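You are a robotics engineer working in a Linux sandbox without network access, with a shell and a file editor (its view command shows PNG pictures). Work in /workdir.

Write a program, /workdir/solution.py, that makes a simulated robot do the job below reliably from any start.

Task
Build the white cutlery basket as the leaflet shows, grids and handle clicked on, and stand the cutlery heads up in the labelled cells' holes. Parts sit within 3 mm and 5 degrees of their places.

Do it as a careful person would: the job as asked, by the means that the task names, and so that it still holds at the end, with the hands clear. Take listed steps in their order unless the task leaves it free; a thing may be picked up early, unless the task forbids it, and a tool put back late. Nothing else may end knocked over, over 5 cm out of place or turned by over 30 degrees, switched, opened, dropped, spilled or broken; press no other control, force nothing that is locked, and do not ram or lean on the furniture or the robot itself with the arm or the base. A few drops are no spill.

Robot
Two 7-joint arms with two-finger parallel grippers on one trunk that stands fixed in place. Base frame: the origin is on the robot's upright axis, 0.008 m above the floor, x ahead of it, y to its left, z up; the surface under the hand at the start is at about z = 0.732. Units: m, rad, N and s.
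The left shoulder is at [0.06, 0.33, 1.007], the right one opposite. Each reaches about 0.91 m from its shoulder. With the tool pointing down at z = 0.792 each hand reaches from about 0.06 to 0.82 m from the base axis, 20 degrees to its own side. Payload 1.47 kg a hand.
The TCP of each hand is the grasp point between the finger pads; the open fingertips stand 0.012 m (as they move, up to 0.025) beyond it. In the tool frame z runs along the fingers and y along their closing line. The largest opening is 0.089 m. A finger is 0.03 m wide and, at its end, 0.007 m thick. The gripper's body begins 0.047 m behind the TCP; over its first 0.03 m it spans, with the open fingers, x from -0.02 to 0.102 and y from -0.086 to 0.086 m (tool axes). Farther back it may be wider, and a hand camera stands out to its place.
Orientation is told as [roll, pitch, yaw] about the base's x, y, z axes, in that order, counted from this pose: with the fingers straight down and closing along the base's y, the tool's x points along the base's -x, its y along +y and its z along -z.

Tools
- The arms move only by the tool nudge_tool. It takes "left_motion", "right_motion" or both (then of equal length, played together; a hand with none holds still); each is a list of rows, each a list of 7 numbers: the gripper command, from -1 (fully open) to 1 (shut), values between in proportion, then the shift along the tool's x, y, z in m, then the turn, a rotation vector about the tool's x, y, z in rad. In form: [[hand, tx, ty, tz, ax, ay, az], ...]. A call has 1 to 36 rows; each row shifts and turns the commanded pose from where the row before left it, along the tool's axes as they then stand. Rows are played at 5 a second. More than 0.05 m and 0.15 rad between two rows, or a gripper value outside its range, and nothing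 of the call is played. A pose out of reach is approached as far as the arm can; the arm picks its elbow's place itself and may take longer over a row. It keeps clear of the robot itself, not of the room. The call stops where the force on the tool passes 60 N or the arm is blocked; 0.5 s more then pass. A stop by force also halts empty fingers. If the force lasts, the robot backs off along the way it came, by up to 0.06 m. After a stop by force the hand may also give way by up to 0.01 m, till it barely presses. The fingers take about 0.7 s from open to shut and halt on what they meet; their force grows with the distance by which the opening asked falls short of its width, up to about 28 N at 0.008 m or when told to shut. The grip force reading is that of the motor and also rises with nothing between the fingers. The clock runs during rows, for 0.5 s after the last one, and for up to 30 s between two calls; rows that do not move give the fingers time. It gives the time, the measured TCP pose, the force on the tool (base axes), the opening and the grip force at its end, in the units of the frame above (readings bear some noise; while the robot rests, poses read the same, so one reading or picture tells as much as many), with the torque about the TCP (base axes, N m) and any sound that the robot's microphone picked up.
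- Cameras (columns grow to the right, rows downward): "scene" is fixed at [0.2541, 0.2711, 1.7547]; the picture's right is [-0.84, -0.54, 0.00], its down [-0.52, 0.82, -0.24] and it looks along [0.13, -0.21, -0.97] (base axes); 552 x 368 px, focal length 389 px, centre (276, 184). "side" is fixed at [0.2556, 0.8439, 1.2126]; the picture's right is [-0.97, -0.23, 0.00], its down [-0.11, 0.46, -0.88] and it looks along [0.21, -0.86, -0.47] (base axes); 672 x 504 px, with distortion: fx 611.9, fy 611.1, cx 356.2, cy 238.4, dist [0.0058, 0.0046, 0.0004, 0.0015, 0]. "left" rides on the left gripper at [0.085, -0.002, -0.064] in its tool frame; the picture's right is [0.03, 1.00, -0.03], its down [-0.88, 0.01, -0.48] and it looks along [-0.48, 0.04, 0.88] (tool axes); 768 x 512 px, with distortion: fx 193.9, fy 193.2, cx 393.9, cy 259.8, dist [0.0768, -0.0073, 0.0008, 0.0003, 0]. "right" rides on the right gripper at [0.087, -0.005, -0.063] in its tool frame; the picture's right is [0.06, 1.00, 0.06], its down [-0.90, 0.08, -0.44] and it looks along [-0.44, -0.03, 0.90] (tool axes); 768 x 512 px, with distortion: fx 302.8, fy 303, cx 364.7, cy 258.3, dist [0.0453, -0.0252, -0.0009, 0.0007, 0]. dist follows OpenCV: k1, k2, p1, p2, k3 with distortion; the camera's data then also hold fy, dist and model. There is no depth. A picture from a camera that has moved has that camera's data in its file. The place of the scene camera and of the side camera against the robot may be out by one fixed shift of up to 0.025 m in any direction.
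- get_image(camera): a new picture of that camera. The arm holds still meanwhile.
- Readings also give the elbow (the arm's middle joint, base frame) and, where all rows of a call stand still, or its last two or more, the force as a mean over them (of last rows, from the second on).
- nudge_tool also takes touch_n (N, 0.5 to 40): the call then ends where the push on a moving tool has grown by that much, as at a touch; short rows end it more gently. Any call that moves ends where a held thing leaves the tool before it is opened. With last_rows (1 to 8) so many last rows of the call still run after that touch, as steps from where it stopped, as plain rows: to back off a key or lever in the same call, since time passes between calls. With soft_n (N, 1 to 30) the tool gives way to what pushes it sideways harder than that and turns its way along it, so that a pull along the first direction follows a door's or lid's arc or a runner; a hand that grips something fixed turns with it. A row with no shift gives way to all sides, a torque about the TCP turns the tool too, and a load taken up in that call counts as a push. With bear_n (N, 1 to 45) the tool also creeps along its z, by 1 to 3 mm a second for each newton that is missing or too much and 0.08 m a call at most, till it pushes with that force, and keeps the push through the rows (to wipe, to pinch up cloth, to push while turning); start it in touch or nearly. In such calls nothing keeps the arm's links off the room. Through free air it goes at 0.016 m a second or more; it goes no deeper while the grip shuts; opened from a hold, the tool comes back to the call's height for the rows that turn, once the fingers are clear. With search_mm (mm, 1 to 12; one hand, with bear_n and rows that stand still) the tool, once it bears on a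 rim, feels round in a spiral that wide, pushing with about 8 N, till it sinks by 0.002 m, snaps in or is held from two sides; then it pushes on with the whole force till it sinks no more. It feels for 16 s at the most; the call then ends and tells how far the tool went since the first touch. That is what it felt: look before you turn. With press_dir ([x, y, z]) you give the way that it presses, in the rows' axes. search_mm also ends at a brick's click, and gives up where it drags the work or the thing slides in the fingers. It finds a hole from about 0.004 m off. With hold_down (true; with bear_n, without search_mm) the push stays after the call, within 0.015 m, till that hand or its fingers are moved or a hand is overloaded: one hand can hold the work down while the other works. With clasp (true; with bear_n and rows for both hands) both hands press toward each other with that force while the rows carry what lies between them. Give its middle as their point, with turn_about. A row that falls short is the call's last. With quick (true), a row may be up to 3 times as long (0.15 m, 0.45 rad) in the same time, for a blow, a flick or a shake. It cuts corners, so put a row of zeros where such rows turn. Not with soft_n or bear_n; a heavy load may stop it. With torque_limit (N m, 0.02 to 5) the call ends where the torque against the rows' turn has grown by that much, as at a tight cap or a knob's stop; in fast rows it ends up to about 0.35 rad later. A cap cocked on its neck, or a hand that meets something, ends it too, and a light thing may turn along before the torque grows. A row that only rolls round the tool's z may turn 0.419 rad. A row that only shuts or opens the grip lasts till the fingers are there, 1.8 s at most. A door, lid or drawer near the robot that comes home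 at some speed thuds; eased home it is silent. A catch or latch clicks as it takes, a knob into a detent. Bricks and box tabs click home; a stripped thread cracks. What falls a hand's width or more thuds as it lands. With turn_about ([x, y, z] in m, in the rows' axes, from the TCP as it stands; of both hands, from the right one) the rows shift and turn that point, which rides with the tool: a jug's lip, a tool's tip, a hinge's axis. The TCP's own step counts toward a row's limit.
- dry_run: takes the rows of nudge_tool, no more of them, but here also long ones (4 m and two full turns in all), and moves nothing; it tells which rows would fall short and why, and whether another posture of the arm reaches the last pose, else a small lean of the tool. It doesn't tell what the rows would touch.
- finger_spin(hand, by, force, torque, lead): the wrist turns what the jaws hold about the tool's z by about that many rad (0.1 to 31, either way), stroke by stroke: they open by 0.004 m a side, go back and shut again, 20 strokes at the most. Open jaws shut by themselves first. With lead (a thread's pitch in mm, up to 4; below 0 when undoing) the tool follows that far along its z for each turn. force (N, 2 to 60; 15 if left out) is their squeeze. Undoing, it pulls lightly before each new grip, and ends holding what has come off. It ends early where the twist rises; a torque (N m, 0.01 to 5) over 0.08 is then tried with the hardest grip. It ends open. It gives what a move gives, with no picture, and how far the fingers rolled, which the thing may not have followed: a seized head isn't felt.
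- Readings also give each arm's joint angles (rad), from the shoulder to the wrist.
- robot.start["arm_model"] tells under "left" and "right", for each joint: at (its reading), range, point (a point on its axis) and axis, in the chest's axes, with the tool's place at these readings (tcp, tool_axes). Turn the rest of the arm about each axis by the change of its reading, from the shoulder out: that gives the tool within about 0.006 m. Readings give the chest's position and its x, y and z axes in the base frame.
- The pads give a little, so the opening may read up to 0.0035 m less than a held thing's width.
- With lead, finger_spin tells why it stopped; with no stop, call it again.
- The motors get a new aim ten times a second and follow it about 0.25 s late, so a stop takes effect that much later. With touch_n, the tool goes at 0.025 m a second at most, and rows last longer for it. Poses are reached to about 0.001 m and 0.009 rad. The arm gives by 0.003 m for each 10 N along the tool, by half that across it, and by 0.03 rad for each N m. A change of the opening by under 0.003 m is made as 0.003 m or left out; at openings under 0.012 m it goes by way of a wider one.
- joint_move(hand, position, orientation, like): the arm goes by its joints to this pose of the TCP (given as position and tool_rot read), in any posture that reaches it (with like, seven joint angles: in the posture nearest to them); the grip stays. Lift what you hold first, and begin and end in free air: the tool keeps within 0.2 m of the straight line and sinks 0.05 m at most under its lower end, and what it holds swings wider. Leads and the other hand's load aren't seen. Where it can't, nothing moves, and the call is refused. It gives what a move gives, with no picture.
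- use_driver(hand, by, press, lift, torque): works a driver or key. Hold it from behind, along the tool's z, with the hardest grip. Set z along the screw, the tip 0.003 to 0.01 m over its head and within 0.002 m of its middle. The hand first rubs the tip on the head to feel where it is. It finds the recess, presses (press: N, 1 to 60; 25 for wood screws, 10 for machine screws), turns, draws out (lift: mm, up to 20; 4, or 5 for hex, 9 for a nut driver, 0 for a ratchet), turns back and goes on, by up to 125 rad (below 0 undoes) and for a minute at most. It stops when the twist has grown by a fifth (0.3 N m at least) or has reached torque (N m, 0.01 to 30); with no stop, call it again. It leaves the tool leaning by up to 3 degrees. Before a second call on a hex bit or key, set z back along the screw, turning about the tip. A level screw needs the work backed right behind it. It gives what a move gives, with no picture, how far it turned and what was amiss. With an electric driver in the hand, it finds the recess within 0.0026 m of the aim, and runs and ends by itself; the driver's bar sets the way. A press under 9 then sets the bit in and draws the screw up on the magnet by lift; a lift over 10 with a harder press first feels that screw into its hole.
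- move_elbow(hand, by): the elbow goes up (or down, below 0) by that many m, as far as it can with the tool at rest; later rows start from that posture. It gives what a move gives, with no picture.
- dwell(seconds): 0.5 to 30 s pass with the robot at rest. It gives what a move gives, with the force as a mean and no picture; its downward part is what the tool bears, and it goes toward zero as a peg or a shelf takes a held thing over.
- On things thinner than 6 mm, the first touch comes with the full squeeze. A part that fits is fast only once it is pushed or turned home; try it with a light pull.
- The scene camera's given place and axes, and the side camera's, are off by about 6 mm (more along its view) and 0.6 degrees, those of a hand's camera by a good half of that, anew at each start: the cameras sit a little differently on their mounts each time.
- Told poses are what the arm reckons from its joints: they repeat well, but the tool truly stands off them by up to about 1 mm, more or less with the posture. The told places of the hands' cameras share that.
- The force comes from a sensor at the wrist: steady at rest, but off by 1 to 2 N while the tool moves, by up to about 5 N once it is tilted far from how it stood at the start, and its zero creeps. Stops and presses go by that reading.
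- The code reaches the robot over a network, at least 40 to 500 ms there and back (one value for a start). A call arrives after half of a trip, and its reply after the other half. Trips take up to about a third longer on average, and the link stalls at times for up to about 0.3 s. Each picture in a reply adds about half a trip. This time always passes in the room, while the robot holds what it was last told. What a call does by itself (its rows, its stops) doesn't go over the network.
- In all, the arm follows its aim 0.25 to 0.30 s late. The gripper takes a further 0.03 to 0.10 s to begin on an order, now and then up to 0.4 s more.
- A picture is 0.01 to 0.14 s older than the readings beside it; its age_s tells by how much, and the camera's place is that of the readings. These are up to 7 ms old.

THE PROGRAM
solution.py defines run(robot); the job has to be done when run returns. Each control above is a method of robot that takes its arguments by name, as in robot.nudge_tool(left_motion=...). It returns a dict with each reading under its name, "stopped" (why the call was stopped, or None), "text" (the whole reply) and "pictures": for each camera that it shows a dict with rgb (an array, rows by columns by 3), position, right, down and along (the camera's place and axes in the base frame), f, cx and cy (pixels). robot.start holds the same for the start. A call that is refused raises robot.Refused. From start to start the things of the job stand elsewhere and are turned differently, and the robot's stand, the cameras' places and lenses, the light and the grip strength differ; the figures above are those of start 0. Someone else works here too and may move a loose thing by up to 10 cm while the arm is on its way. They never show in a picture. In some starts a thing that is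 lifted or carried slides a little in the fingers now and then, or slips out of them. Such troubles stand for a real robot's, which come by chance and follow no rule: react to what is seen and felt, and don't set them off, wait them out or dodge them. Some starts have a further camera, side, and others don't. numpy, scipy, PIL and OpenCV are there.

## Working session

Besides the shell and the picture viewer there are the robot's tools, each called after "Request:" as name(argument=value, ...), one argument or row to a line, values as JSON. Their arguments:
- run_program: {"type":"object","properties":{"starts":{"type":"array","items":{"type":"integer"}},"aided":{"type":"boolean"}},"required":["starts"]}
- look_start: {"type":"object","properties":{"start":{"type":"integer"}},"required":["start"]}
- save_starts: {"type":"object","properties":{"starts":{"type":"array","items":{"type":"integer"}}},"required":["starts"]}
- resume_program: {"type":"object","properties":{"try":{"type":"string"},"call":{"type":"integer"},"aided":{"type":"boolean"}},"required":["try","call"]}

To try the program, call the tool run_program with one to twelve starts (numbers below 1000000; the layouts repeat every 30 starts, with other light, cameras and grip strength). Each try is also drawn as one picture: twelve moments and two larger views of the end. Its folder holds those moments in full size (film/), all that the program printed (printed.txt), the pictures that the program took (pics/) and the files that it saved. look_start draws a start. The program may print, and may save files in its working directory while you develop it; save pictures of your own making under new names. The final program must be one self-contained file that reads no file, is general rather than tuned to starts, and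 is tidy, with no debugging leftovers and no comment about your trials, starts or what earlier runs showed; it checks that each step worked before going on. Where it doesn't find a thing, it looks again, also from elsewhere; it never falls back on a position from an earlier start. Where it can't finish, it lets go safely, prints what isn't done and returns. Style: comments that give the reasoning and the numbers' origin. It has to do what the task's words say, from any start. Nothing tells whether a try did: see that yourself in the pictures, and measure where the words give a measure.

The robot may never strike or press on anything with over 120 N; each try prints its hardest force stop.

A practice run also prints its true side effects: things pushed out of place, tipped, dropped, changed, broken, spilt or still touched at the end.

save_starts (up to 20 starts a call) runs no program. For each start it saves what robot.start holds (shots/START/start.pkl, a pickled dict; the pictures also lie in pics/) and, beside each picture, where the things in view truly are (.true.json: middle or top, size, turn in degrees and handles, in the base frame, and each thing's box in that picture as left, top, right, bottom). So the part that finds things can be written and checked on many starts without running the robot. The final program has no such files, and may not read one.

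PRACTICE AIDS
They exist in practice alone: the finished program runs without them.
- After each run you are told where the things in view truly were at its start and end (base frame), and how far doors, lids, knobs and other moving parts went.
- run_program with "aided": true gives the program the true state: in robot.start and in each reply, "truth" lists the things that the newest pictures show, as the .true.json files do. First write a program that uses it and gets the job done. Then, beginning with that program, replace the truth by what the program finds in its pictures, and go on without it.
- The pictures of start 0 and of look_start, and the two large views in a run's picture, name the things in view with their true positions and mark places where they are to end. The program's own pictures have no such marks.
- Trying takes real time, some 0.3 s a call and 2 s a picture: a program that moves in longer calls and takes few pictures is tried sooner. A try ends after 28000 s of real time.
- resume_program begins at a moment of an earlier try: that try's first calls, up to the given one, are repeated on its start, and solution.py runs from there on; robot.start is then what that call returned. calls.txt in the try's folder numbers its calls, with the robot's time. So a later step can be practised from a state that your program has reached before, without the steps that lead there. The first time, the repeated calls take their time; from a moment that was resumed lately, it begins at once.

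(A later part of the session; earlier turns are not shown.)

```bash
cd /workdir && cat src/f_scene.py
```

```text
# ----------------------------------------------------------------------------------------------
# The scene: where the basket and the parts are
# ----------------------------------------------------------------------------------------------

# The right pose of a part puts 0.7 or more of its edge points on edges, a wrong one under 0.5.
FOUND = 0.6


class Part:
    def __init__(self, kind, T):
        self.kind, self.T, self.seated = kind, T, False

    @property
    def middle(self):
        return apply(self.T, self.kind.middle)

    def bodies(self, T=None):
        return [(shape, self.T if T is None else T) for shape in (self.kind.shape, self.kind.head) if shape]


class Hull:
    """Cells of space, each with the share of the pictures that show a given colour there."""

    CELL = 0.003

    def __init__(self, scene, views, colours):
        self.scene, self.views, self.filled = scene, views, None
        self.frame, self.cells = scene.basket @ shift(-0.26, -0.55, -0.014), (142, 376, 50)
        self.points = in_batches(lambda index: apply(self.frame, index * self.CELL).astype(np.float32),
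                                 lattice(*(np.arange(count, dtype=np.int16) for count in self.cells)))
        tallies = {colour: np.zeros((2, len(self.points)), np.float16) for colour in colours}
        for view in views:
            self._vote(view, tallies)
        self.shares = {colour: (votes / np.maximum(voters, 2.5)) ** 2 for colour, (votes, voters) in tallies.items()}

    def _vote(self, view, tallies):
        def pixel_numbers(points):
            seen = apply(inv(view.T), points).astype(np.float32)
            uv = view.pixels(seen).round().astype(np.int32)
            numbers = np.where(view.holds(uv), uv[:, 1] * view.rgb.shape[1] + uv[:, 0], -1)
            return np.where(seen[:, 2] < deepest.flat[numbers], numbers, -1)

        depths, table = view.depths(self.scene.bodies()), Shape().box((-30, 0, -12), (390, 1150, 1))
        deepest = np.minimum(depths, 0.75 * self.CELL * view.focal[0])  # or its pixels are too coarse
        bare = (cv2.erode(depths, np.ones((5, 5))) == 1) & (view.depths([(table, self.scene.basket)]) < 1)
        pixels = in_batches(pixel_numbers, self.points)
        cells, pixels = np.flatnonzero(pixels >= 0), pixels[pixels >= 0]
        # Grey is like shaded white and yellow like wood, so they count against a bare top or over the rim
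        # only. There, grey counts in full where it is darker than the basket.
        set_off = bare.ravel()[pixels] | (self.points[cells, 2] > self.scene.point(RIM)[2])
        rgb = cv2.GaussianBlur(view.rgb, (0, 0), 0.7) * view.camera.gain
        for colour, (votes, voters) in tallies.items():
            like = likeness(rgb, colour, view.camera)
            if colour == "grey":
                like *= np.maximum(bare, ramp(brightness(rgb) / view.camera.white, 1.0, 0.7).clip(0.4))
            like = cv2.morphologyEx(like, cv2.MORPH_CLOSE, np.ones((5, 5)))  # over slits and meshes
            counts = set_off if colour in ("grey", "yellow") else True
            votes[cells] += like.ravel()[pixels] * counts
            voters[cells] += counts

    def fill(self, colour):
        """Take in a colour, except in and next to the things that are known already."""
        self.filled = self.shares[colour].astype(np.float32)
        cells = np.flatnonzero(self.filled > 0.2)
        for shape, T in self.scene.bodies():
            self.filled[cells[shape.distance(apply(inv(T), self.points[cells])) < self.CELL]] = 0.2

    def at(self, points):
        index = np.moveaxis(apply(inv(self.frame), points) / self.CELL + 0.5, -1, 0).astype(int)
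        return self.filled[np.ravel_multi_index(index, self.cells, mode="clip")]

    def guesses(self, kind):
        """Poses in which the part lies within the colour and its surroundings do not, best first.

        Most trials stand as the part was laid out; the others lie on another face or are tilted
        anyhow, as a part that fell may be. Standing as laid out and resting on the top both count.
        """
        def score(places, axes):
            core, halo, corners = (places[:, None] + (p - kind.middle) @ axes.transpose(0, 2, 1) for p in probes)
            return (self.at(core).mean(1) - 0.9 * self.at(halo).mean(1) + 0.1 * ramp(axes[:, 2] @ kind.laid[2], 0.95, 1)
                    + 0.2 * ramp(abs(self.scene.over_top(corners).min(1)), 0.015, 0))

        random, seeds = np.random.default_rng(0), self.points[self.filled > 0.35].astype(float)
        if len(seeds) < 20:
            return []
        boxes = kind.shape.boxes
        inside = np.vstack([c + (h + 0.4 * r - MM) * random.uniform(-1, 1, (60 // len(boxes), 3)) for c, h, r in boxes])
        outside = random.choice(kind.shape.skin, 4000) + random.normal(0, 0.008, (4000, 3))
        probes = (inside, outside[abs(kind.shape.distance(outside) - 0.008) < 0.002][:80],
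                  np.vstack([c + (h + r) * lattice(*[(-1, 1)] * 3) for c, h, r in boxes]))
        axes = np.concatenate([np.tile(kind.laid, (20000, 1, 1)), Rotation.from_quat(random.normal(size=(8000, 4))).as_matrix(),
                               np.tile(Rotation.create_group("O").as_matrix(), (500, 1, 1))])
        places, axes = random.choice(seeds, len(axes)), rot(random.uniform(0, 2 * np.pi, (len(axes), 1)) * EZ) @ axes
        # Only the best trial in each 15 mm square goes on, so that no single part crowds out the rest.
        scores = in_batches(score, places, axes)
        order = np.argsort(-scores)
        best = order[np.sort(np.unique(places[order, :2] // 0.015, axis=0, return_index=True)[1])[:120]]
        places, axes, scores = places[best], axes[best], scores[best]
        for size in np.geomspace(1, 0.15, 300):
            tried = (places + random.normal(0, 0.004 * size, places.shape),
                     rot(random.normal(0, size * np.array([0.06, 0.06, 0.15]), places.shape)) @ axes)
            tried += (score(*tried),)
            better = tried[2] > scores
            places[better], axes[better], scores[better] = (values[better] for values in tried)
        return [pose(places[i], axes[i]) @ pose(-kind.middle) for i in np.argsort(-scores) if scores[i] > 0.25]


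class Scene:
    def __init__(self, basket, scale):
        self.basket, self.unit = basket, scale * MM
        self.shape, self.holders, self.kinds = basket_shape(scale), board_shape(scale), kit(scale)
        self.parts, self.lost, self.sure = [], [], True

    def lose(self, part):
        """Forget where a part is, but for a place to start looking."""
        if part in self.parts:
            self.parts.remove(part)
            self.lost.append(part.middle * [1, 1, 0] + EZ * self.basket[2, 3])

    def point(self, points):
        """Points given in drawing mm and the basket's axes."""
        return apply(self.basket, np.array(points) * self.unit)

    def bodies(self, *without):
        return [(self.shape, self.basket), (self.holders, self.basket),
                *(body for part in self.parts if part not in without for body in part.bodies())]

    def over_top(self, points, border=0.002):
        """Heights over the board (taken wider by the border) or, beside it, over the table."""
        x, y, z = np.moveaxis(apply(inv(self.basket), points), -1, 0)
        depth, length, height = BOARD * self.unit
        return z + height * ((abs(x - BOARD_X * self.unit) > depth / 2 + border) | (abs(y) > length / 2 + border))

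    def settled(self, kind, T):
        """Heights are what the cameras tell worst, and nothing lies deeper than the top."""
        return raised(T, max(0, -self.over_top(apply(T, kind.shape.skin), border=-0.005).min()))

    def move_basket(self, T):
        for part in self.parts:
            if part.seated:
                part.T = T @ inv(self.basket) @ part.T
        self.basket = T

    def register(self, views, reaches=(4, 2, 1.2), slide=0.002):
        """Find the basket anew, for the board slides easily, and make the pictures agree on it.

        Returns the counts of fitting and of showing edge points. Clicked-on parts count as basket.
        """
        def moves(x):
            slid = self.basket @ pose(x[:3], rot(EZ * x[3])) @ inv(self.basket)
            return slid, [view.tool @ nudged(off) @ inv(view.tool) for view, off in zip(views, x[4:].reshape(-1, 6))]

        def placing(x):
            slid, offs = moves(x)
            return [inv(off @ view.T) @ slid @ T for view, off in zip(views, offs) for _, T, _ in anchors]

        fast = [part for part in self.parts if part.seated and part.kind.snaps]
        covers = [body for part in self.parts for body in part.bodies()]
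        covers += [(part.kind.shape, part.T @ shift(d, d, -MM)) for part in fast for d in (-MM, MM)]  # flush with the rim
        anchors = [(self.shape, self.basket, covers)] + [(part.kind.shape, part.T, self.bodies(part)) for part in fast]
        x, counts = fit_edges([(view, shape, others) for view in views for shape, _, others in anchors],
                              placing, [slide, slide, 0.0003, 3 * slide] + len(views) * TOOL_ERROR, reaches)
        if share(counts) > FOUND:
            slid, offs = moves(x)
            self.move_basket(slid @ self.basket)
            for view, off in zip(views, offs):
                view.told = off @ view.told
        return counts

    def learn_colours(self, views):
        """White is taken from the shaded inside of the basket's top band, which never glares."""
        band = self.point(lattice((-22.5, 22.5), range(-115, 116, 5), (74, 77)))
        board = self.point(lattice(range(-180, 100, 14), range(-360, 361, 14), [0]))
        table = self.point(lattice(range(-180, 100, 14), (-440, -410, 410, 440), [-BOARD[2]]))
        for camera in {view.camera for view in views}:
            own = [view for view in views if view.camera is camera]
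            white = np.median(sample(own, band, self.bodies()), axis=0)
            camera.white = white.mean()
            camera.gain *= camera.white / white
            camera.wood, camera.table = (np.median(sample(own, p, self.bodies()), axis=0) for p in (board, table))

    def read_labels(self, views):
        """Each kind of cutlery's cell (y in drawing mm): its label has the colour of its handle."""
        def shown(kind, y):
            label = self.point(lattice([-RIM[0] / 2], np.arange(y - 25, y + 25), range(69, 78, 2)))
            return sum(likeness(view.colours(view.project(label)[None]), kind.shape.colour, view.camera)[0]
                       @ view.shows(label, self.bodies()) for view in views)

        cutlery = [kind for kind in self.kinds if kind.head]
        scores = {(kind, y): shown(kind, y) for kind in cutlery for y in (CELL_Y, 0, -CELL_Y)}
        return max((list(zip(cutlery, cells)) for cells in itertools.permutations((CELL_Y, 0, -CELL_Y))),
                   key=lambda pairs: sum(scores[pair] for pair in pairs))

    def fit_head(self, kind, T, views, others, rolls):
        """Roll a piece of cutlery about its round handle till its head's outline fits."""
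        fits = [fit_pose(kind.head, T @ turn(EZ, roll), views, others, (3, 1.5, 1),
                         (0.002, 0.0005, 0.001, 0.002, 0.002, 0.3), shift(z=ROD * self.unit)) for roll in rolls]
        head, counts = max(fits, key=lambda fit: fit[1][:, 0].sum() * share(fit[1]))
        across = T[:3, :3].T @ head[:3, 0]
        return T @ turn(EZ, np.arctan2(across[1], across[0])), share(counts)

    def fit_part(self, kind, T, views, reaches, others):
        T, counts = fit_pose(kind.shape, T, views, others, reaches, [0.005] * 3 + [0.1] * 3, pose(kind.middle))
        return T, share(counts)

    def sharpen(self, kind, T, views, others):
        """From a rough pose to an exact one and its share of fitting edges, by the six best pictures."""
        seen = [view.shows(apply(T, kind.shape.skin[::5]), others).mean() * view.focal[0]
                / norm(view.T[:3, 3] - apply(T, kind.middle)) for view in views]
        views = [views[i] for i in np.argsort(seen)[-6:]]
        T, quality = self.fit_part(kind, T, views, (8, 4, 2), others)
        if quality < 0.6 * FOUND:
            return T, quality
        # End over end, a grid or a round handle has almost the same outline, and edges a few mm
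        # apart are easily taken for each other: so start afresh from there while that fits better.
        flip = about(kind.middle, turn(EY, np.pi))
        if kind.head:
            ways = [way @ turn(EZ, np.arctan2(way[2, 1], way[2, 0])) for way in (T, T @ flip)]
            return max((self.fit_head(kind, way, views, others, (0, 0.6, -0.6)) for way in ways),
                       key=lambda fit: fit[1])[0], quality
        for _ in range(3):
            up = np.round(T[2, :3])
            heights = kind.shape.skin @ up
            level = T @ about(kind.shape.skin[heights > heights.max() - MM].mean(0), turn(np.cross(up, T[2, :3]), 1))
            ways = [T, T @ flip, level] + [level @ pose(0.0035 * way) for way in (EY, -EY, EZ, -EZ)]
            before = quality
            T, quality = max((self.fit_part(kind, way, views, (4, 2, 1.5), others) for way in ways),
                             key=lambda fit: fit[1] + 0.02 * fit[0][2, 2])
            if quality < before + 0.03:
                break
        return T, quality

    def is_taken(self, kind, T):
        """Whether a part in this pose would share its room with a thing already known, or with the top."""
        core = apply(T, 0.8 * kind.shape.skin + 0.2 * kind.middle)
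        inside = [shape.distance(apply(inv(place), core)) < (2 * MM if shape.colour else 0) for shape, place in self.bodies()]
        return np.any([*inside, self.over_top(core) < -2 * MM], axis=0).mean() > 0.2

    def search(self, views, wanted):
        """Look for the wanted numbers of parts ({kind: count}) on and around the board."""
        hull = Hull(self, views, {kind.shape.colour for kind in wanted})
        for kind, count in wanted.items():
            while count and (found := self._search_kind(hull, kind, count)):
                count -= found  # one part may have hidden its neighbour, so look again without it

    def _search_kind(self, hull, kind, count):
        hull.fill(kind.shape.colour)
        found, missed = 0, []
        for guess in hull.guesses(kind):
            if found == count or len(missed) > 25:
                break
            if self.is_taken(kind, guess) or any(kind.offset(guess, T) < 0.008 for T in missed):
                continue
            T, quality = self.sharpen(kind, guess, hull.views, self.bodies())
            if quality > FOUND and not self.is_taken(kind, T):
                self.parts.append(Part(kind, self.settled(kind, T)))
                found += 1
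            else:
                missed.append(guess)
        return found
```

```bash
cd /workdir && cat src/k_job.py
```

```text
# ----------------------------------------------------------------------------------------------
# The job
# ----------------------------------------------------------------------------------------------

# The grey dividers are sought last, when all that may hide them or look like them is known.
NUMBERS = {"grid": 3, "handle": 1, "fork": 2, "spoon": 2, "teaspoon": 2, "divider": 2}


class Seat:
    def __init__(self, kind, place):
        self.kind, self.place = kind, pose(np.array(place) * kind.shape.unit)
        self.part, self.finishes_tried = None, []
        self.goals = [Goal(self.place @ twin, [self.place @ step @ twin for step in kind.entry], kind.mouth, kind.guided - MM)
                      for twin in kind.twins[:2]]

    def misfit(self, part, basket):
        """How far the part is over this seat, and how far off the way into it."""
        over = part.middle[2] - apply(basket @ self.place, self.kind.middle)[2]
        return over, norm((part.middle - apply(basket @ self.place, self.kind.middle))[:2])

    def askew(self, basket):
        """How the part is turned against this seat, as a rotation vector in degrees."""
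        return np.degrees(rotvec(inv(basket @ self.place) @ self.part.T))

    def holds(self, part, basket):
        over, aside = self.misfit(part, basket)
        return abs(over) < self.kind.guided and aside < 0.006


class Job:
    def __init__(self, robot):
        self.rig = Rig(robot)
        self.scene, self.seats, self.flaws = None, [], []

    def overview(self):
        """Pictures from high up that show the whole board, and the basket's rough pose in them."""
        views = []
        for ahead, lean in ((0.42, 0.4), (0.5, 0.6), (0.33, 0.3)):
            for arm in self.rig.arms:
                T = hand_pose(arm.linkage.shoulder * [1, 0.7, 1] + [ahead, 0.05, 0.11], 0, lean)
                stance = self.rig.space(arm).stance(arm, T)
                if stance:
                    arm.swing(T, stance.joints)
            views += [self.rig.picture(arm) for arm in self.rig.arms]
            score, guess = find_board(views, 0.75)
            if score > 0.4:
                return views, guess
        raise Trouble("the board was not found")

    def zone_views(self, arm, middle):
        """Pictures of a patch of the board from the left, the right, above and the front."""
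        side = 1 if arm is self.rig.left else -1
        return self.rig.look(arm, middle[None], [(side * 1.3, 0.5, 0.29), (0, 0, 0.3), (-side * 1.4, 0.6, 0.28),
                                                 (0, 0.7, 0.28)])

    def survey(self):
        rig = self.rig
        far, guess = self.overview()
        rig.scene, close = Scene(guess, 1.0), []
        for arm, side in ((rig.right, -1), (rig.left, 1)):
            close += rig.look(arm, rig.scene.point([[0, 0, RIM[2]]]),
                              [(side * 1.5, 0.6, 0.24), (0, 0, 0.19), (0, 0.65, 0.2), (-side * 1.4, 0.6, 0.25)])
            far += self.zone_views(arm, rig.scene.point([-50, side * 260, 20]))
            rig.park(arm)
        basket, scale, quality = calibrate(close, far, guess)
        if quality < FOUND:
            raise Trouble("the basket's rim was not found")
        rig.scene = self.scene = Scene(basket, scale)
        self.scene.learn_colours(close + far)
        self.scene.search(close + far, self.missing())
        self.scene.lost += list(self.scene.point([(-80, 220, 20), (-80, -260, 20)]))  # for what is still missing
        divider, grid, handle = self.scene.kinds[:3]
        # The leaflet's order. The grids go on from the left, so that the next gap faces the watcher.
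        self.seats = ([Seat(divider, (0, y, FLOOR)) for y in (SLOT_Y, -SLOT_Y)]
                      + [Seat(grid, (0, y, RIM[2] - PLUG)) for y in (CELL_Y, 0, -CELL_Y)]
                      + [Seat(handle, (SOCKET[0], 0, HANDLE_SEAT))]
                      + [Seat(kind, (0, y + hole, FLOOR)) for kind, y in self.scene.read_labels(close)
                         for hole in (HOLE_Y, -HOLE_Y)])

    def missing(self):
        kinds = {kind.name: kind for kind in self.scene.kinds}
        wanted = collections.Counter({kinds[name]: number for name, number in NUMBERS.items()})
        return wanted - collections.Counter(part.kind for part in self.scene.parts)

    def loose(self, kind=None):
        return [part for part in self.scene.parts if not part.seated and kind in (None, part.kind)]

    def find_basket(self):
        """Find the basket anew, near its last place or by the board."""
        scene = self.scene
        views = [view for arm in self.rig.arms for view in self.zone_views(arm, scene.point([0, 0, RIM[2]]))]
        for guess in (scene.basket, find_board(views, scene.basket[2, 3])[1]):
            last = scene.basket
            scene.move_basket(guess)
            scene.sure = share(scene.register(views, *WIDE_SEARCH)) > FOUND
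            if scene.sure:
                return
            scene.move_basket(last)
        raise Trouble("the basket was not found again")

    def find_parts(self, kind):
        """Look for lost parts where they were last, then all over till there is one of this kind."""
        scene = self.scene
        zones = list(scene.point([(-50, 260, 20), (-50, -260, 20), (-130, 0, 20), (60, 90, 20), (60, -90, 20)]))
        while self.missing() and (scene.lost or zones and not self.loose(kind)):
            middle = (scene.lost or zones).pop(0)
            views = self.zone_views(self.rig.left if middle[1] > 0 else self.rig.right, middle)
            if len(views) > 1:
                scene.search(views, self.missing())
        scene.lost.clear()
        if not self.loose(kind):
            raise Trouble(f"no {kind.name} was found")

    def plan_direct(self, seat, parts, failed):
        """Cutlery that no hand could square afterwards is let go as low as can be."""
        short = seat.kind.head and not plan_finish(self.rig, parts[0], seat.place, 0.04)
        return (short and plan_transfer(self.rig, parts, [goal._replace(fall=0.012) for goal in seat.goals], failed)
                or plan_transfer(self.rig, parts, seat.goals, failed))

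    def plan_detour(self, parts, failed):
        """A plan that lays one of the parts where it is easier to take, or moves what hems it in."""
        def distance(other):
            return min(norm(other.middle - part.middle) for part in parts)

        for part in sorted(self.loose(), key=distance):
            for rest in part.kind.rests if distance(part) < 0.12 else ():
                if plan := plan_transfer(self.rig, [part], lay_bys(self.scene, part, rest), failed):
                    return plan
        for part in parts:
            self.scene.lose(part)
        raise Trouble(f"there is no way to take the {parts[0].kind.name}")

    def carry(self, seat, failed):
        """Put a part into the seat. True if it was felt or heard to go home."""
        self.find_parts(seat.kind)
        seat.part = next((part for part in self.loose(seat.kind) if seat.holds(part, self.scene.basket)), None)
        if seat.part:  # pulling it out again could lift the basket
            return False
        for _ in range(4):
            parts = self.loose(seat.kind)
            direct = self.plan_direct(seat, parts, failed)
            plan = direct or self.plan_detour(parts, failed)
            transfer = Transfer(self.rig, plan)
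            try:
                transfer.fetch()
                if direct:
                    home, seat.part = transfer.deliver(), transfer.part
                    return home
                transfer.set_down()
            except Trouble:
                failed.append(plan)
                transfer.give_back()
                if direct and seat.misfit(transfer.part, self.scene.basket)[1] < 0.006:
                    seat.part = transfer.part  # it left the hand right over its seat, so it may be in it
                else:
                    self.scene.lose(transfer.part)
                raise
        raise Trouble(f"no {seat.kind.name} can be taken to its place")

    def vacate(self, seat):
        self.scene.lose(seat.part)
        seat.part = None
        raise Trouble(f"the {seat.kind.name} is not in its place")

    def locate(self, seat):
        """Find the part at its seat in both cameras or, failing that, from other places."""
        scene, kind, part, pivot = self.scene, seat.kind, seat.part, shift(z=seat.kind.guided)
        if kind.head:  # it stands on its flat foot, or else it leans by 7 degrees against the hole's edge
            leans = [np.eye(4)] + [turn(rot(EZ * angle) @ EX, 0.12) for angle in spaced(np.pi, 0.8)]
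            starts = [lean @ turn(EZ, yaw) for lean in leans for yaw in (0, 0.5, -0.5, 1, -1, 1.5)]
        else:
            starts = [shift(z=height) for height in np.arange(0, kind.guided + 0.004, 0.005)]
        views = [self.rig.picture(arm) for arm in self.rig.arms]
        for arm in (None, *self.rig.arms):
            views += self.rig.look(arm, part.middle[None] + 0.05 * EZ, [(0.6, 0.9, 0.2)]) if arm else []
            scene.register(views)
            place = scene.basket @ seat.place
            # Seen edge-on, a head can't be told from the grid's slits.
            facing = [view for view in views if not kind.head or abs(unit(apply(inv(place @ pivot), view.T[:3, 3]))[0]) > 0.2]
            fits = [fit_pose(kind.whole, place @ pivot @ start @ inv(pivot), facing, scene.bodies(part), (5, 3, 1.5, 1),
                             (0.001, 0.001, 0.002, 0.05, 0.05, 0.3), pivot) for start in starts if facing]
            if fits := [(T, share(counts)) for T, counts in fits if share(counts) > FOUND]:
                # Of many leaning starts one fits well by chance, so a lean has to fit clearly better.
                part.T = max(fits, key=lambda fit: fit[1] - 0.7 * norm(fit[0][:2, 2]))[0]
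                return
        self.vacate(seat)

    def come_over(self, seat, mouth):
        """Bring a hand near the part in its seat; returns what plan_finish does."""
        plan = plan_finish(self.rig, seat.part, seat.place, mouth, seat.finishes_tried)
        if not plan:
            raise Trouble(f"no hand can get at the {seat.kind.name} in its place")
        arm, grip, hover = plan
        seat.finishes_tried.append(grip)
        self.rig.make_room(arm, hover, self.scene.basket @ seat.place @ grip.T, grip.width)
        self.rig.travel_over(arm, hover)
        arm.set_gap(grip.width)
        return plan

    def push_home(self, seat):
        """Push on the part with shut fingers; True if it clicks or, for a divider, is felt at its seat's height."""
        place, (over, _) = self.scene.basket @ seat.place, seat.misfit(seat.part, self.scene.basket)
        arm, push, hover = self.come_over(seat, max(0, over))
        free, arm.heard_snap, point = arm.force, False, EZ * fingertip(0)
        arm.feel(hover.T)
        touched = not arm.feel(raised(place @ push.T, -0.006), speed=0.015)
        level, depth = (apply(T, point)[2] for T in (place @ push.T, arm.tool))
        if touched and seat.kind.snaps:
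            arm.press(point, level - 0.004, free)
        arm.move(hover.T, speed=0.05)
        return arm.heard_snap if seat.kind.snaps else abs(depth - level) < 0.0035

    def square(self, seat):
        """Pinch a head by its faces and stand the piece upright; True if the pads lay flat on it."""
        place, flat = self.scene.basket @ seat.place, False
        arm, grip, hover = self.come_over(seat, 0.04)
        # The pads turn the head and take out a lean toward them; one along them has to be followed.
        hole, (_, lean, _), turned = EZ * seat.kind.guided, seat.part.T[:3, 2] @ place[:3, :3], seat.askew(self.scene.basket)[2]
        leaning = place @ about(hole, turn(EX, -lean * (abs(lean) > 0.06))) @ grip.T
        if arm.move(hover.T, speed=0.1) and arm.feel(leaning):
            arm.set_gap(0)
            # A head that is turned by 60 degrees or more jams between the pads; then the wrist helps.
            twist = -0.3 * np.sign(turned) * (arm.gap > 0.012)
            flat = arm.feel(place @ turn(EZ, twist) @ grip.T, speed=0.015) and 0.0003 < arm.gap < 0.008
            arm.set_gap(grip.width)
        arm.move(hover.T, speed=0.05)
        self.rig.face(arm, apply(place, [hole]), (0, 0.9, 0.2))  # from above, its camera sees the head edge-on
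        return flat

    def stand_upright(self, seat):
        """A piece that drops into its hole may spin or tip, so square it till it is seen to be right.

        The cameras tell a head's turn to 4 degrees at best; flat pads set it to within 1 degree.
        """
        def is_upright(turned):
            self.locate(seat)
            off = seat.askew(self.scene.basket)
            return norm(off[:2]) < 4 and abs(off[2]) < turned

        self.locate(seat)
        for _ in range(6):
            flat = False
            with contextlib.suppress(Trouble):
                flat = self.square(seat)
            if is_upright(20 if flat else 5):
                return
        self.flaws.append(f"a {seat.kind.name} stands askew in its hole")

    def click_home(self, seat, clicked):
        """See that the part is in its place, and push on it till it has been heard to click."""
        def check_within(height):
            self.locate(seat)
            over, aside = seat.misfit(seat.part, self.scene.basket)
            if over > height or aside > 0.004:
                self.vacate(seat)

        for _ in range(3):
            if not clicked:
                check_within(seat.kind.guided + MM)
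                clicked = self.push_home(seat)
        check_within(SEATED)
        if not clicked:
            self.flaws.append(f"a {seat.kind.name} is in its place but was not heard to click")

    def fill(self, seat, failed):
        if not self.scene.sure:
            self.find_basket()
        home = not seat.part and self.carry(seat, failed)
        if seat.kind.head:
            self.stand_upright(seat)
        elif seat.kind.snaps:
            self.click_home(seat, home)
        elif not home and not self.push_home(seat):  # a divider is hidden in its slot, so only touch tells
            self.vacate(seat)
        seat.part.T, seat.part.seated = self.scene.basket @ seat.place, True

    def do(self):
        persist(self.survey, 3)
        for seat in self.seats:
            persist(functools.partial(self.fill, seat, []), 8)

    def clear_hands(self):
        for arm in sorted(self.rig.arms, key=lambda arm: -arm.tool[2, 3]):
            with contextlib.suppress(Trouble):
                self.rig.park(arm)


def persist(step, attempts):
    for _ in range(attempts - 1):
        try:
            return step()
        except Trouble as trouble:
            print(f"Trying again: {trouble}.")
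    return step()


def run(robot):
    job = Job(robot)
    try:
        job.do()
    except (Trouble, robot.Refused) as trouble:
        left = [seat.kind.name for seat in job.seats if not (seat.part and seat.part.seated)] or NUMBERS
        job.flaws.append(f"{trouble}; not fitted: {', '.join(left)}")
    job.clear_hands()
    print(f"Not done: {'; '.join(job.flaws)}." if job.flaws else "The basket is built and the cutlery stands in it.")
```

```bash
cd /workdir && cat src/d_view.py; cat dev/t58.py; cat dev/par.sh; cat /tmp/drops
```

```text
# ----------------------------------------------------------------------------------------------
# Pictures and model fitting
# ----------------------------------------------------------------------------------------------

# How far a camera's told seat and the told pose of a tool may be out (shift, turn).
SEAT_ERROR = [0.004] * 3 + [0.005] * 3
TOOL_ERROR = [0.0003] * 3 + [0.0007] * 3


class Camera:
    """What is learnt about a camera during the job: its true seat and how it shows colours."""

    def __init__(self):
        self.fix = np.eye(4)
        self.gain = np.ones(3, np.float32)
        self.white = self.wood = self.table = None


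def told_place(picture):
    axes = np.column_stack([picture["right"], picture["down"], picture["along"]])
    return pose(picture["position"], rot(rotvec(axes)))


class View:
    """One picture from the hand at `tool`; `blinds` are the hands' (shape, pose) pairs."""

    def __init__(self, picture, camera, tool, blinds):
        self.rgb = np.asarray(picture["rgb"], np.float32)
        self.camera, self.tool, self.blinds = camera, tool, blinds
        self.told = told_place(picture)
        self.focal = np.array([picture["f"], picture.get("fy", picture["f"])], np.float32)
        self.centre = np.array([picture["cx"], picture["cy"]], np.float32) - 0.5
        self.lens = [float(k) for k in picture.get("dist", np.zeros(5))]

    @property
    def T(self):
        return self.told @ self.camera.fix

    def changed(self, **values):
        view = copy.copy(self)
        vars(view).update(values)
        return view

    def pixels(self, points):
        """Pixels of points in camera axes; far off the picture where the lens model folds back."""
        x, y = (points[..., i] / np.maximum(points[..., 2], 1e-3) for i in (0, 1))
        k1, k2, p1, p2, k3 = self.lens
        r = x * x + y * y
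        gain = 1 + r * (k1 + r * (k2 + r * k3))
        uv = np.stack([x * gain + 2 * p1 * x * y + p2 * (r + 2 * x * x),
                       y * gain + p1 * (r + 2 * y * y) + 2 * p2 * x * y], -1) * self.focal + self.centre
        uv[(r > 4) | (1 + r * (3 * k1 + 5 * r * k2) < 0.6)] = -1000
        return uv

    def project(self, points):
        return self.pixels(apply(inv(self.T), points))

    def holds(self, uv, border=2):
        height, width = self.rgb.shape[:2]
        return (abs(uv[..., 0] - width / 2) < width / 2 - border) & (abs(uv[..., 1] - height / 2) < height / 2 - border)

    def shows(self, points, bodies=()):
        """Which points are in the picture and behind neither a hand nor these (shape, pose) pairs."""
        shown = self.holds(self.project(points))
        for shape, T in [*bodies, *self.blinds]:
            shown[shown] = ~shape.hides(apply(inv(T), points[shown]), apply(inv(T), self.T[:3, 3]))
        return shown

    def depths(self, bodies):
        """For each pixel, how deep (up to 1 m) it sees before a hand or one of the bodies is in the way."""
        height, width = self.rgb.shape[:2]
        bent = (lattice(np.arange(1.5, height, 4), np.arange(1.5, width, 4))[:, ::-1] - self.centre) / self.focal
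        rays = cv2.undistortPoints(bent[:, None], np.eye(3), np.array(self.lens))[:, 0]
        ends = apply(self.T, np.column_stack([rays, np.ones(len(rays))]))
        depths = np.min([shape.entry(apply(inv(T), ends), apply(inv(T), self.T[:3, 3]))
                         for shape, T in [*bodies, *self.blinds]], axis=0)
        return cv2.resize(depths.reshape(height // 4, -1).astype(np.float32), (width, height),
                          interpolation=cv2.INTER_NEAREST)

    def colours(self, uv):
        """White-balanced colours at a 2-d array of pixels."""
        return cv2.remap(self.rgb, uv.astype(np.float32), None, cv2.INTER_LINEAR) * self.camera.gain

    def on_level(self, points, z):
        """Where the lines of sight to these points pass the height z."""
        eye = self.T[:3, 3]
        return eye + (points - eye) * ((z - eye[2]) / (points[..., 2:] - eye[2]))


def sample(views, points, bodies=()):
    """The colours of these points in all the pictures that show them."""
    return np.vstack([view.colours(view.project(points)[None])[0][view.shows(points, bodies)] for view in views])


def excess(rgb, a, b):
    """By what share of the brightest channel one channel tops another."""
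    return (rgb[..., a] - rgb[..., b]) / (brightness(rgb) + 10)


def brightness(rgb):
    return np.maximum(np.maximum(rgb[..., 0], rgb[..., 1]), rgb[..., 2])


def tint(rgb, colour, camera):
    """A figure that grows toward the named colour, even where blur mixes it with its surroundings."""
    if colour == "black":
        return -brightness(rgb) / 255
    if colour == "grey":
        return -np.maximum(abs(excess(rgb, 0, 2)), abs(excess(rgb, 1, 0)))
    if colour in ("teal", "blue"):  # weighted by brightness, so that glare and shade leave it alike
        return excess(rgb, 2, 0) * np.sqrt(brightness(rgb) / brightness(camera.wood))
    return excess(rgb, 0, 1 if colour == "red" else 2)


def likeness(rgb, colour, camera):
    """How much a 2-d array of white-balanced colours looks like the named one, from 0 to 1.

    The table is greenish and the wood yellowish, so grey, teal and yellow are judged against them.
    """
    def hue_near(degrees, spread):
        return ramp(abs((hue - degrees + 180) % 360 - 180), spread + 6, spread - 2)

    if colour == "black":
        return ramp(brightness(rgb), 90, 50)
    hue, saturation, value = cv2.split(cv2.cvtColor(rgb.astype(np.float32), cv2.COLOR_RGB2HSV))
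    own, table, wood = (tint(c, colour, camera) for c in (rgb, camera.table, camera.wood))
    if colour == "grey":
        tinged = np.maximum(excess(rgb, 0, 2) / excess(camera.wood, 0, 2),
                            excess(rgb, 1, 0) / excess(camera.table, 1, 0))
        return ramp(tinged, 0.8, 0.4) * ramp(saturation, 0.4, 0.25) * ramp(value / brightness(camera.wood), 1.1, 0.8)
    if colour == "teal":
        return hue_near(187, 23) * ramp(own - max(table, 0.05), 0.04, 0.12)
    if colour == "yellow":
        return hue_near(52, 14) * ramp(own - wood, 0.08, 0.2)
    return hue_near({"blue": 226, "red": 352}[colour], 20) * ramp(saturation, 0.2, 0.38) * ramp(value, 20, 40)


Edges = collections.namedtuple("Edges", "points normals places clarity lengths reach")


def find_edges(view, shape, seen_as, others, reach):
    """Look up to `reach` mm across each visible model edge for the picture's edge.

    seen_as takes model points into camera axes. For each model point it returns the edge's normal
    in the picture, where along it the edge was found and how clearly (0 to 1), how much the point
    counts (less where points crowd in the picture) and the reach in px.
    """
    eye = inv(seen_as)[:3, 3]
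    rows = shape.edges(eye, (view.T @ seen_as)[2, :3])
    for side in (-1, 1):  # an edge that barely peeps out from behind another would be taken for that one
        rows = rows[~shape.hides(rows[:, :3], eye + side * 0.02 * norm(eye - rows[:, :3])[:, None] * rows[:, 6:9])]
    rows = rows[view.shows(apply(view.T @ seen_as, rows[:, :3]), others)]
    if len(rows):
        points = apply(seen_as, rows[:, :3])
        reach = np.clip(round(reach * MM * view.focal[0] / np.median(points[:, 2])), 2, 25)
        rows = rows[view.holds(view.pixels(points), reach + 4)]
    if not len(rows):
        return Edges(np.zeros((0, 3)), np.zeros((0, 2)), *np.zeros((4, 0)))
    uv, ahead, outside = (view.pixels(apply(seen_as, rows[:, :3] + 0.1 * MM * d))
                          for d in (0, rows[:, 3:6], rows[:, 6:9]))
    along, look = unit(ahead - uv), rows[:, 9:]
    normals = along[:, ::-1] * [1, -1]
    normals *= np.sign(np.sum(normals * (outside - uv), 1, keepdims=True))
    offsets = np.arange(-reach - 2.5, reach + 2.6, 0.5)
    line = uv[:, None] + offsets[:, None] * normals[:, None]
    profile = sum(view.colours(line + side * along[:, None]) for side in (-1, 0, 1)) / 3
    slope = profile[:, 4:-6] - profile[:, 6:-4]
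    # Blue counts most in brightness: there the white rim differs most from the wood.
    strength = np.where(abs(look) == 1, look * (slope @ [0.3, 0.6, 0.8]), norm(slope))
    score = strength.clip(0)
    if shape.colour:  # colour is more blurred than brightness, so it is read 2.5 px to either side
        like, own = likeness(profile, shape.colour, view.camera), tint(profile, shape.colour, view.camera)
        fitting = np.maximum(like[:, :-10] * (1 - 0.7 * like[:, 10:]), 0.7 * ramp(own[:, :-10] - own[:, 10:], 0.03, 0.15))
        score = np.where(look == OUTLINE, score * fitting, score)
    peak = (strength[:, 1:-1] >= strength[:, :-2]) & (strength[:, 1:-1] > strength[:, 2:])
    score, offsets = score[:, 1:-1] * peak, offsets[6:-6]
    best, row = np.argmax(np.sqrt(score) * np.exp(-(offsets / reach) ** 2), 1), np.arange(len(rows))
    before, top, after = (strength[row, best + i] for i in range(3))
    found = offsets[best] + np.clip(0.25 * (before - after) / np.minimum(before - 2 * top + after, -1e-6), -0.3, 0.3)
    # Grain makes steps of up to 3 grey levels a pixel; from 10 on an edge is certain.
    return Edges(rows[:, :3], normals, np.sum(normals * uv, 1) + found, ramp(score[row, best], 3, 10),
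                 ramp(norm(ahead - uv), 0, 0.12), np.full(len(rows), reach))


def solve(misfit, x, spread, cut, weight=1.0):
    """Robust Gauss-Newton steps on a misfit in px; `spread` is how far from 0 x is expected."""
    spread, here = np.asarray(spread, float), misfit(x)
    slopes = np.stack([misfit(x + 1e-6 * e) - here for e in np.eye(len(x))], 1) / 1e-6
    slopes[norm(slopes) > 1e6] = 0
    for _ in range(5):
        error = misfit(x)
        weighted = slopes.T * (weight / (1 + (error / cut) ** 2) ** 2)
        x = x - np.linalg.solve(weighted @ slopes + np.diag(spread ** -2), weighted @ error + x / spread ** 2)
    return x


def fit_edges(terms, placing, spread, reaches, x=None):
    """Fit the unknowns x so that the models' edges lie on those of the pictures.

    terms are (view, shape, things that may hide it); placing(x) gives each term's matrix from
    model to camera axes. Returns x and, for each term, how many edge points fit and how many showed.
    """
    def misfits(x):
        return [np.sum(term[0].pixels(apply(M, edges.points)) * edges.normals, 1) - edges.places
                for term, M, edges in zip(terms, placing(x), found)]

    x = np.zeros(len(spread)) if x is None else x
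    for reach in reaches:
        found = [find_edges(view, shape, M, others, reach) for (view, shape, others), M in zip(terms, placing(x))]
        x = solve(lambda x: np.concatenate(misfits(x)), x, spread, np.concatenate([e.reach for e in found]) / 2,
                  np.concatenate([e.clarity * e.lengths for e in found]))
    return x, np.array([(e.lengths @ ((abs(error) < e.reach / 2) & (e.clarity > 0.2)), e.lengths.sum())
                        for error, e in zip(misfits(x), found)])


def share(counts):
    """The share of edge points that fit; a few points alone prove little."""
    fitting, showing = np.reshape(counts, (-1, 2)).sum(0)
    return fitting / (showing + 5)


def fit_pose(shape, T, views, others, reaches, spread, pivot):
    """Fit one shape's pose; `spread` is the expected shift and turn of `pivot`, a frame in the shape."""
    seen_as, back = [inv(view.T) @ T @ pivot for view in views], inv(pivot)

    def placing(x):
        move = nudged(x) @ back
        return [M @ move for M in seen_as]

    x, counts = fit_edges([(view, shape, others) for view in views], placing, spread, reaches)
    return T @ pivot @ nudged(x) @ back, counts
# redo searches: run:call or pkl path; compare with the truth
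exec(open('dev/c2.py').read())
if os.environ.get('X'): exec(open(os.environ['X']).read())
LOGS=[]; _sh=Scene.sharpen
def sh(S,k,T,*a):
    r=_sh(S,k,T,*a); LOGS.append((k,T,*r)); return r
Scene.sharpen=sh
for f in sys.argv[1:]:
    if ':' in f: f='runs/%s/st/%03d_search.pkl'%(f.split(':')[0],int(f.split(':')[1]))
    d=f.split('/st/')[0]; n=int(f.split('/')[-1][:3]); S,V,w=undump(f); old=list(S.parts); LOGS.clear(); t0=time.time()
    for a,b in zip(S.kinds,kit(S.unit/MM)): a.__dict__=b.__dict__
    S0,V0,_=undump(sorted(glob.glob(d+'/st/*search.pkl'))[0]); band = S0.point(lattice((-22.5, 22.5), range(-115, 116, 5), (74, 77)))
    for v in V: v.camera.white=np.median(sample([u for u in V0[:8] if u.hand==v.hand],band,S0.bodies()),axis=0).mean()
    tr=glob.glob(d+'/st/*truth.pkl'); ts=[t for m,x in (undump(tr[0]) if tr else []) if V[0].n-3<=m<=n or not old and m<=n for t in x]
    S.search(V,w); out=[]
    for p in S.parts:
        if p in old: continue
        e=min((norm(np.array(t['centre'])-centre(p)) for t in ts if t['name'].split()[-1]==p.kind.name),default=9)
        q=min((l for l in LOGS if l[0] is p.kind),key=lambda l:norm((l[2]-p.T)[:3,3]))[3]
        if e>0.0025 or old or p.kind.name=='divider': out.append('%s q%.2f e%.1f'%(p.kind.name[:3],q,e*1000))
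    print(f[5:-11],'%d/%d'%(len(S.parts)-len(old),sum(w.values())),*out,'tries',len(LOGS),'%.0fs'%(time.time()-t0),flush=True)
    if os.environ.get('V'):
        for k,A,B,q in LOGS[:int(os.environ['V'])]: print('   ',where(S,A@pose(k.middle)),'->',where(S,B@pose(k.middle)),'%.2f'%q)
# par.sh script args... : split args over two processes
s=$1; shift; n=$(( ($#+1)/2 )); export OMP_NUM_THREADS=1 OPENBLAS_NUM_THREADS=1
python3 $s ${@:1:$n} > /tmp/o1 2>&1 & python3 $s ${@:$((n+1))} > /tmp/o2 2>&1; wait; cat /tmp/o1 /tmp/o2
runs/036_start0/st/162_search.pkl
runs/036_start10/st/160_search.pkl
runs/036_start11/st/152_search.pkl
runs/036_start13/st/159_search.pkl
runs/036_start2/st/160_search.pkl
runs/036_start3/st/158_search.pkl
runs/036_start7/st/165_search.pkl
runs/036_start8/st/152_search.pkl
```

```bash
cd /workdir && cat dev/c2.py dev/sub.py; grep -n "divider" src/c_shapes.py; sed -n '/^class Kind/,/^def kit/p' src/c_shapes.py; sed -n '/^def kit/,$p' src/c_shapes.py | head -90
```

```text
exec(open('dev/common.py').read()); exec(open('dev/spy.py').read())
def truth(d):
    f=glob.glob(d+'/st/*truth.pkl'); T={}
    for n,ts in (undump(f[0]) if f else []):
        for t in ts: T[t['name'],tuple(np.round(t['centre'],2))]=t
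    return list(T.values())
def drawfit(v,shape,T,others,size=(250,250),pad=12,reach=1.5):
    M=inv(v.T)@T; e=find_edges(v,shape,M,others,reach); P=v.pixels(apply(M,e.points)); A=v.pixels(apply(M,shape.skin if shape.boxes else e.points)); A=A[v.holds(A)]
    if not len(A): return np.zeros((size[1],size[0],3),'u1')
    lo=np.maximum(A.min(0)-pad,0).astype(int); hi=np.minimum(A.max(0)+pad,v.rgb.shape[1::-1]).astype(int); zoom=min(size[0]/(hi-lo)[0],size[1]/(hi-lo)[1])
    im=cv2.resize(v.rgb[lo[1]:hi[1],lo[0]:hi[0]]*v.camera.gain,None,fx=zoom,fy=zoom,interpolation=cv2.INTER_CUBIC).clip(0,255).astype('u1')
    err=np.sum(P*e.normals,1)-e.places
    for p,a,w,r in zip((P-lo+0.5)*zoom-0.5,err,e.clarity,e.reach): cv2.circle(im,(int(p[0]*16),int(p[1]*16)),18,(255,0,0) if w<=0.2 else (0,255,0) if abs(a)<r/2 else (255,0,255),-1,cv2.LINE_AA,4)
    return im
def centre(p):
    H=max(s.skin[:,2].max() for s,_ in p.bodies()); return apply(p.T,[0,0,H/2])
def fixv(V):
    for v in V:
        if not hasattr(v,'tool'): v.tool=v.blinds[0 if v.hand=='left' else 1][1]
    return V
def sub(f,*pairs):
    f='/workdir/'+f; s=open(f).read()
    for a,b in zip(pairs[::2],pairs[1::2]):
        if isinstance(a,tuple):
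            assert s.count(a[0])==1,(f,s.count(a[0]),a[0]); i=s.index(a[0]); j=s.index(a[1],i+1) if a[1] else len(s); s=s[:i]+b+s[j:]
        else:
            assert s.count(a)==1,(f,s.count(a),a); s=s.replace(a,b)
    open(f,'w').write(s)
255:def divider_kind(scale):
256:    kind = Kind("divider", Shape(scale, "grey").box((0, 0, 38.2), (45, 4, 76.4)), 38.2, RIM[2] - FLOOR, 63, 1.1)
343:    return [divider_kind(scale), grid_kind(scale), handle_kind(scale),
class Kind:
    """One sort of part. Its axes are the basket's when it is fitted; its origin goes in first.

    `mouth` is how far over its seat it first meets the basket, below `guided` the basket guides
    it, and `play` is how far off it may come (all given in mm). `entry` are poses, counted from
    its seat, that it passes on the way in.
    """

    def __init__(self, name, shape, middle, mouth, guided, play, snaps=False, head=None):
        self.name, self.shape, self.snaps, self.head = name, shape, snaps, head
        self.middle = EZ * middle * shape.unit
        self.mouth, self.guided, self.play = mouth * shape.unit, guided * shape.unit, play * MM
        self.whole = copy.copy(shape)
        self.whole.rims = shape.rims + (head.rims if head else [])
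        self.twins = [np.eye(4), turn(EZ, np.pi)]
        self.laid = FLAT if head else np.eye(3)
        self.rests = [self.laid]  # the ways in which it can be put down, best first
        self.grips, self.finishes, self.entry = [], [], []

    def offset(self, A, B):
        """How far the part's farthest point moves between two poses, not counting turns onto itself."""
        skin = self.shape.skin[::7]
        return min(norm(apply(A @ twin, skin) - apply(B, skin)).max() for twin in self.twins)

    def pinch(self, point, past, closing, approach, width, cost):
        """Grips whose fingertips end `past` mm beyond the point, with the camera on either side."""
        width = width * self.shape.unit
        place = np.array(point) * self.shape.unit + approach * (past * MM - fingertip(width))
        releases = width + np.array([0.018, 0.012] if self.head else [0.01])  # a falling head needs room
        return [Grip(pose(place, np.column_stack([np.cross(y, approach), y, approach])), width, releases, cost)
                for y in (closing, -closing)]

    def pushes(self, top, on_corner):
        """Shut fingers on the part's top, with the middle of their ends or with their lowest corner."""
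        return [Grip(hand_pose(EZ * top * self.shape.unit, 0, lean)
                     @ shift(0.015 * np.sign(lean) * on_corner, 0, -fingertip(0)), 0, [0], abs(lean)) for lean in LEANS[:7]]


# Upright grips are best; leaning ones reach farther. The pads stay flat on the part either way.
LEANS = np.radians([0, 12, -12, 24, -24, 36, -36, 48, -48, 58, -58, 68, -68])


def divider_kind(scale):
    kind = Kind("divider", Shape(scale, "grey").box((0, 0, 38.2), (45, 4, 76.4)), 38.2, RIM[2] - FLOOR, 63, 1.1)
    kind.twins += [T @ about(kind.middle, turn(EY, np.pi)) for T in kind.twins]
    for lean in LEANS:
        kind.grips += kind.pinch((0, 0, 76.4 - 9), 9 * np.cos(2 * lean).clip(0.4), EY, rot(EY * lean) @ -EZ, 4, abs(lean))
    # Lying flat, it is taken by two edges, with the fingers' lowest corner 0.7 mm over the top.
    for (closing, width, z, cost), down, lean in itertools.product(
            ((EX, 45, 64, 2), (EX, 45, 42, 2.5), (EZ, 76.4, 38.2, 3)), (EY, -EY), LEANS[:9]):
        approach, along = (rot(closing * lean) @ way for way in (down, np.cross(down, closing) * np.sign(lean)))
        kind.grips += kind.pinch(EZ * z + 1.3 * down - 15 / scale * along, 0, closing, approach, width, cost + 2 * abs(lean))
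    kind.finishes = kind.pushes(76.4, on_corner=True)
    kind.rests = [rot(EX * np.pi / 2), rot(EX * -np.pi / 2), kind.laid]
    return kind


def grid_kind(scale):
    shape = Shape(scale, "teal").box((0, 0, (PLUG + GRID_TOP) / 2), (51.6, 83.5, GRID_TOP - PLUG))
    shape.box((0, 0, PLUG / 2), (45, 78, PLUG))
    for side in (-1, 1):
        shape.oval((0, side * HOLE_Y, GRID_TOP), (14.5, 14.5, 0), EZ, DARK_INSIDE)
        shape.oval((0, side * HOLE_Y, 0), (14.5, 14.5, 0), -EZ, DARK_INSIDE)
    kind = Kind("grid", shape, (PLUG + GRID_TOP) / 2, GRID_TOP - PLUG, 3.2, 1.1, snaps=True)
    # The plug has 0.3 mm of room a side, less than the arm can keep to. So one corner dips in 2 mm
    # clear of the walls and slides up to them, and only then is the grid levelled.
    dipped = about(np.array([-22.5, 39, 0]) * shape.unit, turn((-0.06, -0.1, 0), 1))
    kind.entry = [pose(np.array(place) * MM) @ dipped for place in ((2, -2, 13), (2, -2, 3), (-1.3, 0, 3))]
    kind.entry += [pose(np.array(place) * MM) for place in ((-1.3, 0.3, 3), (0, 0, 3))]
    kind.finishes = kind.pushes(GRID_TOP, on_corner=True)
    for lean, y in itertools.product(LEANS, (0, 12, -12, 24, -24)):
        # The plate is as wide as the rim, so the fingers' lowest corner ends 1.5 mm over its underside.
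        tips = (0, y + 15 * np.sin(lean) * np.cos(lean), PLUG + 1.5 + 15 * abs(np.sin(lean)) / scale)
        kind.grips += kind.pinch(tips, 0, EX, rot(EX * lean) @ -EZ, 51.6, 1.5 * abs(lean) + abs(y) / 40)
        if abs(lean) < 0.3:  # on the table, right beside the board, only its top 5 mm can be had
            kind.grips += kind.pinch(tips, -5, EX, rot(EX * lean) @ -EZ, 51.6, 3 + 5 * abs(lean) + abs(y) / 40)
    # A grid that has fallen on its face or its side is righted in two steps, by way of standing on end.
    kind.rests += [rot(EX * np.pi / 2), rot(EX * -np.pi / 2), rot(EX * np.pi), FLAT, FLAT.T]
    for lean, side in itertools.product(LEANS[:11], (-1, 1)):
        tips = (0, 8 * side, GRID_TOP - 2 - 15 * abs(np.sin(lean)) / scale)
        kind.grips += kind.pinch(tips, 0, EX, rot(EX * lean) @ EZ, 51.6, 4 + abs(lean))
        kind.grips += kind.pinch((13 * side, 0, GRID_TOP / 2), 0, EZ, rot(EZ * lean) @ EX * -side, GRID_TOP, 4 + abs(lean))
    return kind


def handle_kind(scale):
    shape = Shape(scale, "teal").box((0, 0, 89.4), (11.4, 98, 18), 3.5)
    legs = (-SOCKET[1], SOCKET[1])
    for y in legs:
        shape.box((0, y, 44), (7.2, 7.2, 88), 3.6).end((0, y, 0), 4.5, -EZ)
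    kind = Kind("handle", shape, 89.4, RIM[2] - PLUG + GRID_TOP - HANDLE_SEAT, 21, 1.8, snaps=True)
    # Lying flat or far off, it is taken by a leg, with the fingers' corner 3.2 mm past its axis.
    for y, side, (z, lean) in itertools.product(legs, (-1, 1), ((73, 0), (72, 0.25), (71, 0.5), (68, 0.8), (40, 0))):
        approach, along = (np.array([side, 1, 1]) * (rot(EY * lean) @ way) for way in (EX, EZ))
        kind.grips += kind.pinch((3.2 * side, y, z) - 15 * along, 0, EY, approach, 7.2, 3 + abs(lean - 0.25))
    for lean in LEANS:
        kind.grips += kind.pinch((0, 0, 89.4), 11, EX, rot(EX * lean) @ -EZ, 11.4, abs(lean))
    kind.finishes, kind.rests = kind.pushes(98.4, on_corner=False), [FLAT, FLAT.T, kind.laid]
    return kind


def cutlery_kind(scale, name, colour, outline, edge):
    """A round handle, a flat neck and a head with this outline and thickness at its edge."""
    shape = Shape(scale, colour).box((0, 0, ROD / 2), (11.2, 11.2, ROD), 5.6)
    shape.end((0, 0, 0), 7, -EZ).end((0, 0, ROD), 7, EZ)
    head, (_, start), (half, end) = Shape(scale), outline[0], np.max(outline, axis=0)
    head.box((0, 0, (ROD + start) / 2), (2, 5.4, start - ROD)).plate([(2.7, ROD + 2), (2.7, start)], 2)
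    head.box((0, 0, (start + end) / 2), (4, 2 * half, end - start)).plate(outline, edge)
    top = RIM[2] - PLUG + GRID_TOP - FLOOR
    kind = Kind(name, shape, ROD / 2, top, top - 12, 2.0, head=head)
    # At 68 mm the fingers just clear the rack's upper rail. Over the rail they only get a shallow
    # hold, but one that lets the piece down to within 7 mm of the floor.
    deep = itertools.product((68, 50), (9, 4.5), (0, 0.12, -0.12, 0.24, -0.24), (0, 0.2, -0.2, 0.4, -0.4, 0.7, -0.7))
    shallow = itertools.product([99], (2.4, 1.8), [0], spaced(0.2, 0.08))
    for z, past, lean, roll in (*deep, *shallow):
        for axes in (rot(EZ * roll), rot(EZ * (roll + np.pi))):
            kind.grips += kind.pinch((0, 0, z), past, axes @ EY, axes @ rot(EY * lean) @ EX, 11.2,
                                     abs(68 - z) / 12 + (9 - past) / 5 + abs(lean) + abs(roll))
    # Once it stands in its hole, fingers that shut on the head's faces turn it square.
    for gap, y, z, lean in itertools.product((44, 32, 22), (0, -7), (0, 9), [*LEANS, 0.52, -0.52, 1.4, -1.4]):
        grips = kind.pinch((0, y, (start + end) / 2 + z), 8, EX, rot(EX * lean) @ -EZ, gap,
                           abs(lean) + (44 - gap - y + 2 * z) / 25)
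        kind.finishes += [grip._replace(releases=[grip.width]) for grip in grips]
    return kind


def kit(scale):
def kit(scale):
    def bowl(start, width, length):
        return [(width / 2 * np.sin(a), start + length / 2 * (1 - np.cos(a))) for a in np.linspace(0.2, np.pi, 16)]

    return [divider_kind(scale), grid_kind(scale), handle_kind(scale),
            cutlery_kind(scale, "fork", "blue", [(2.7, 130.5), (10.8, 141), (10.8, 150), (9.7, 184.5)], 2),
            cutlery_kind(scale, "spoon", "red", bowl(128, 34.4, 53), 1),
            cutlery_kind(scale, "teaspoon", "yellow", bowl(115.5, 23.9, 36), 1)]
```

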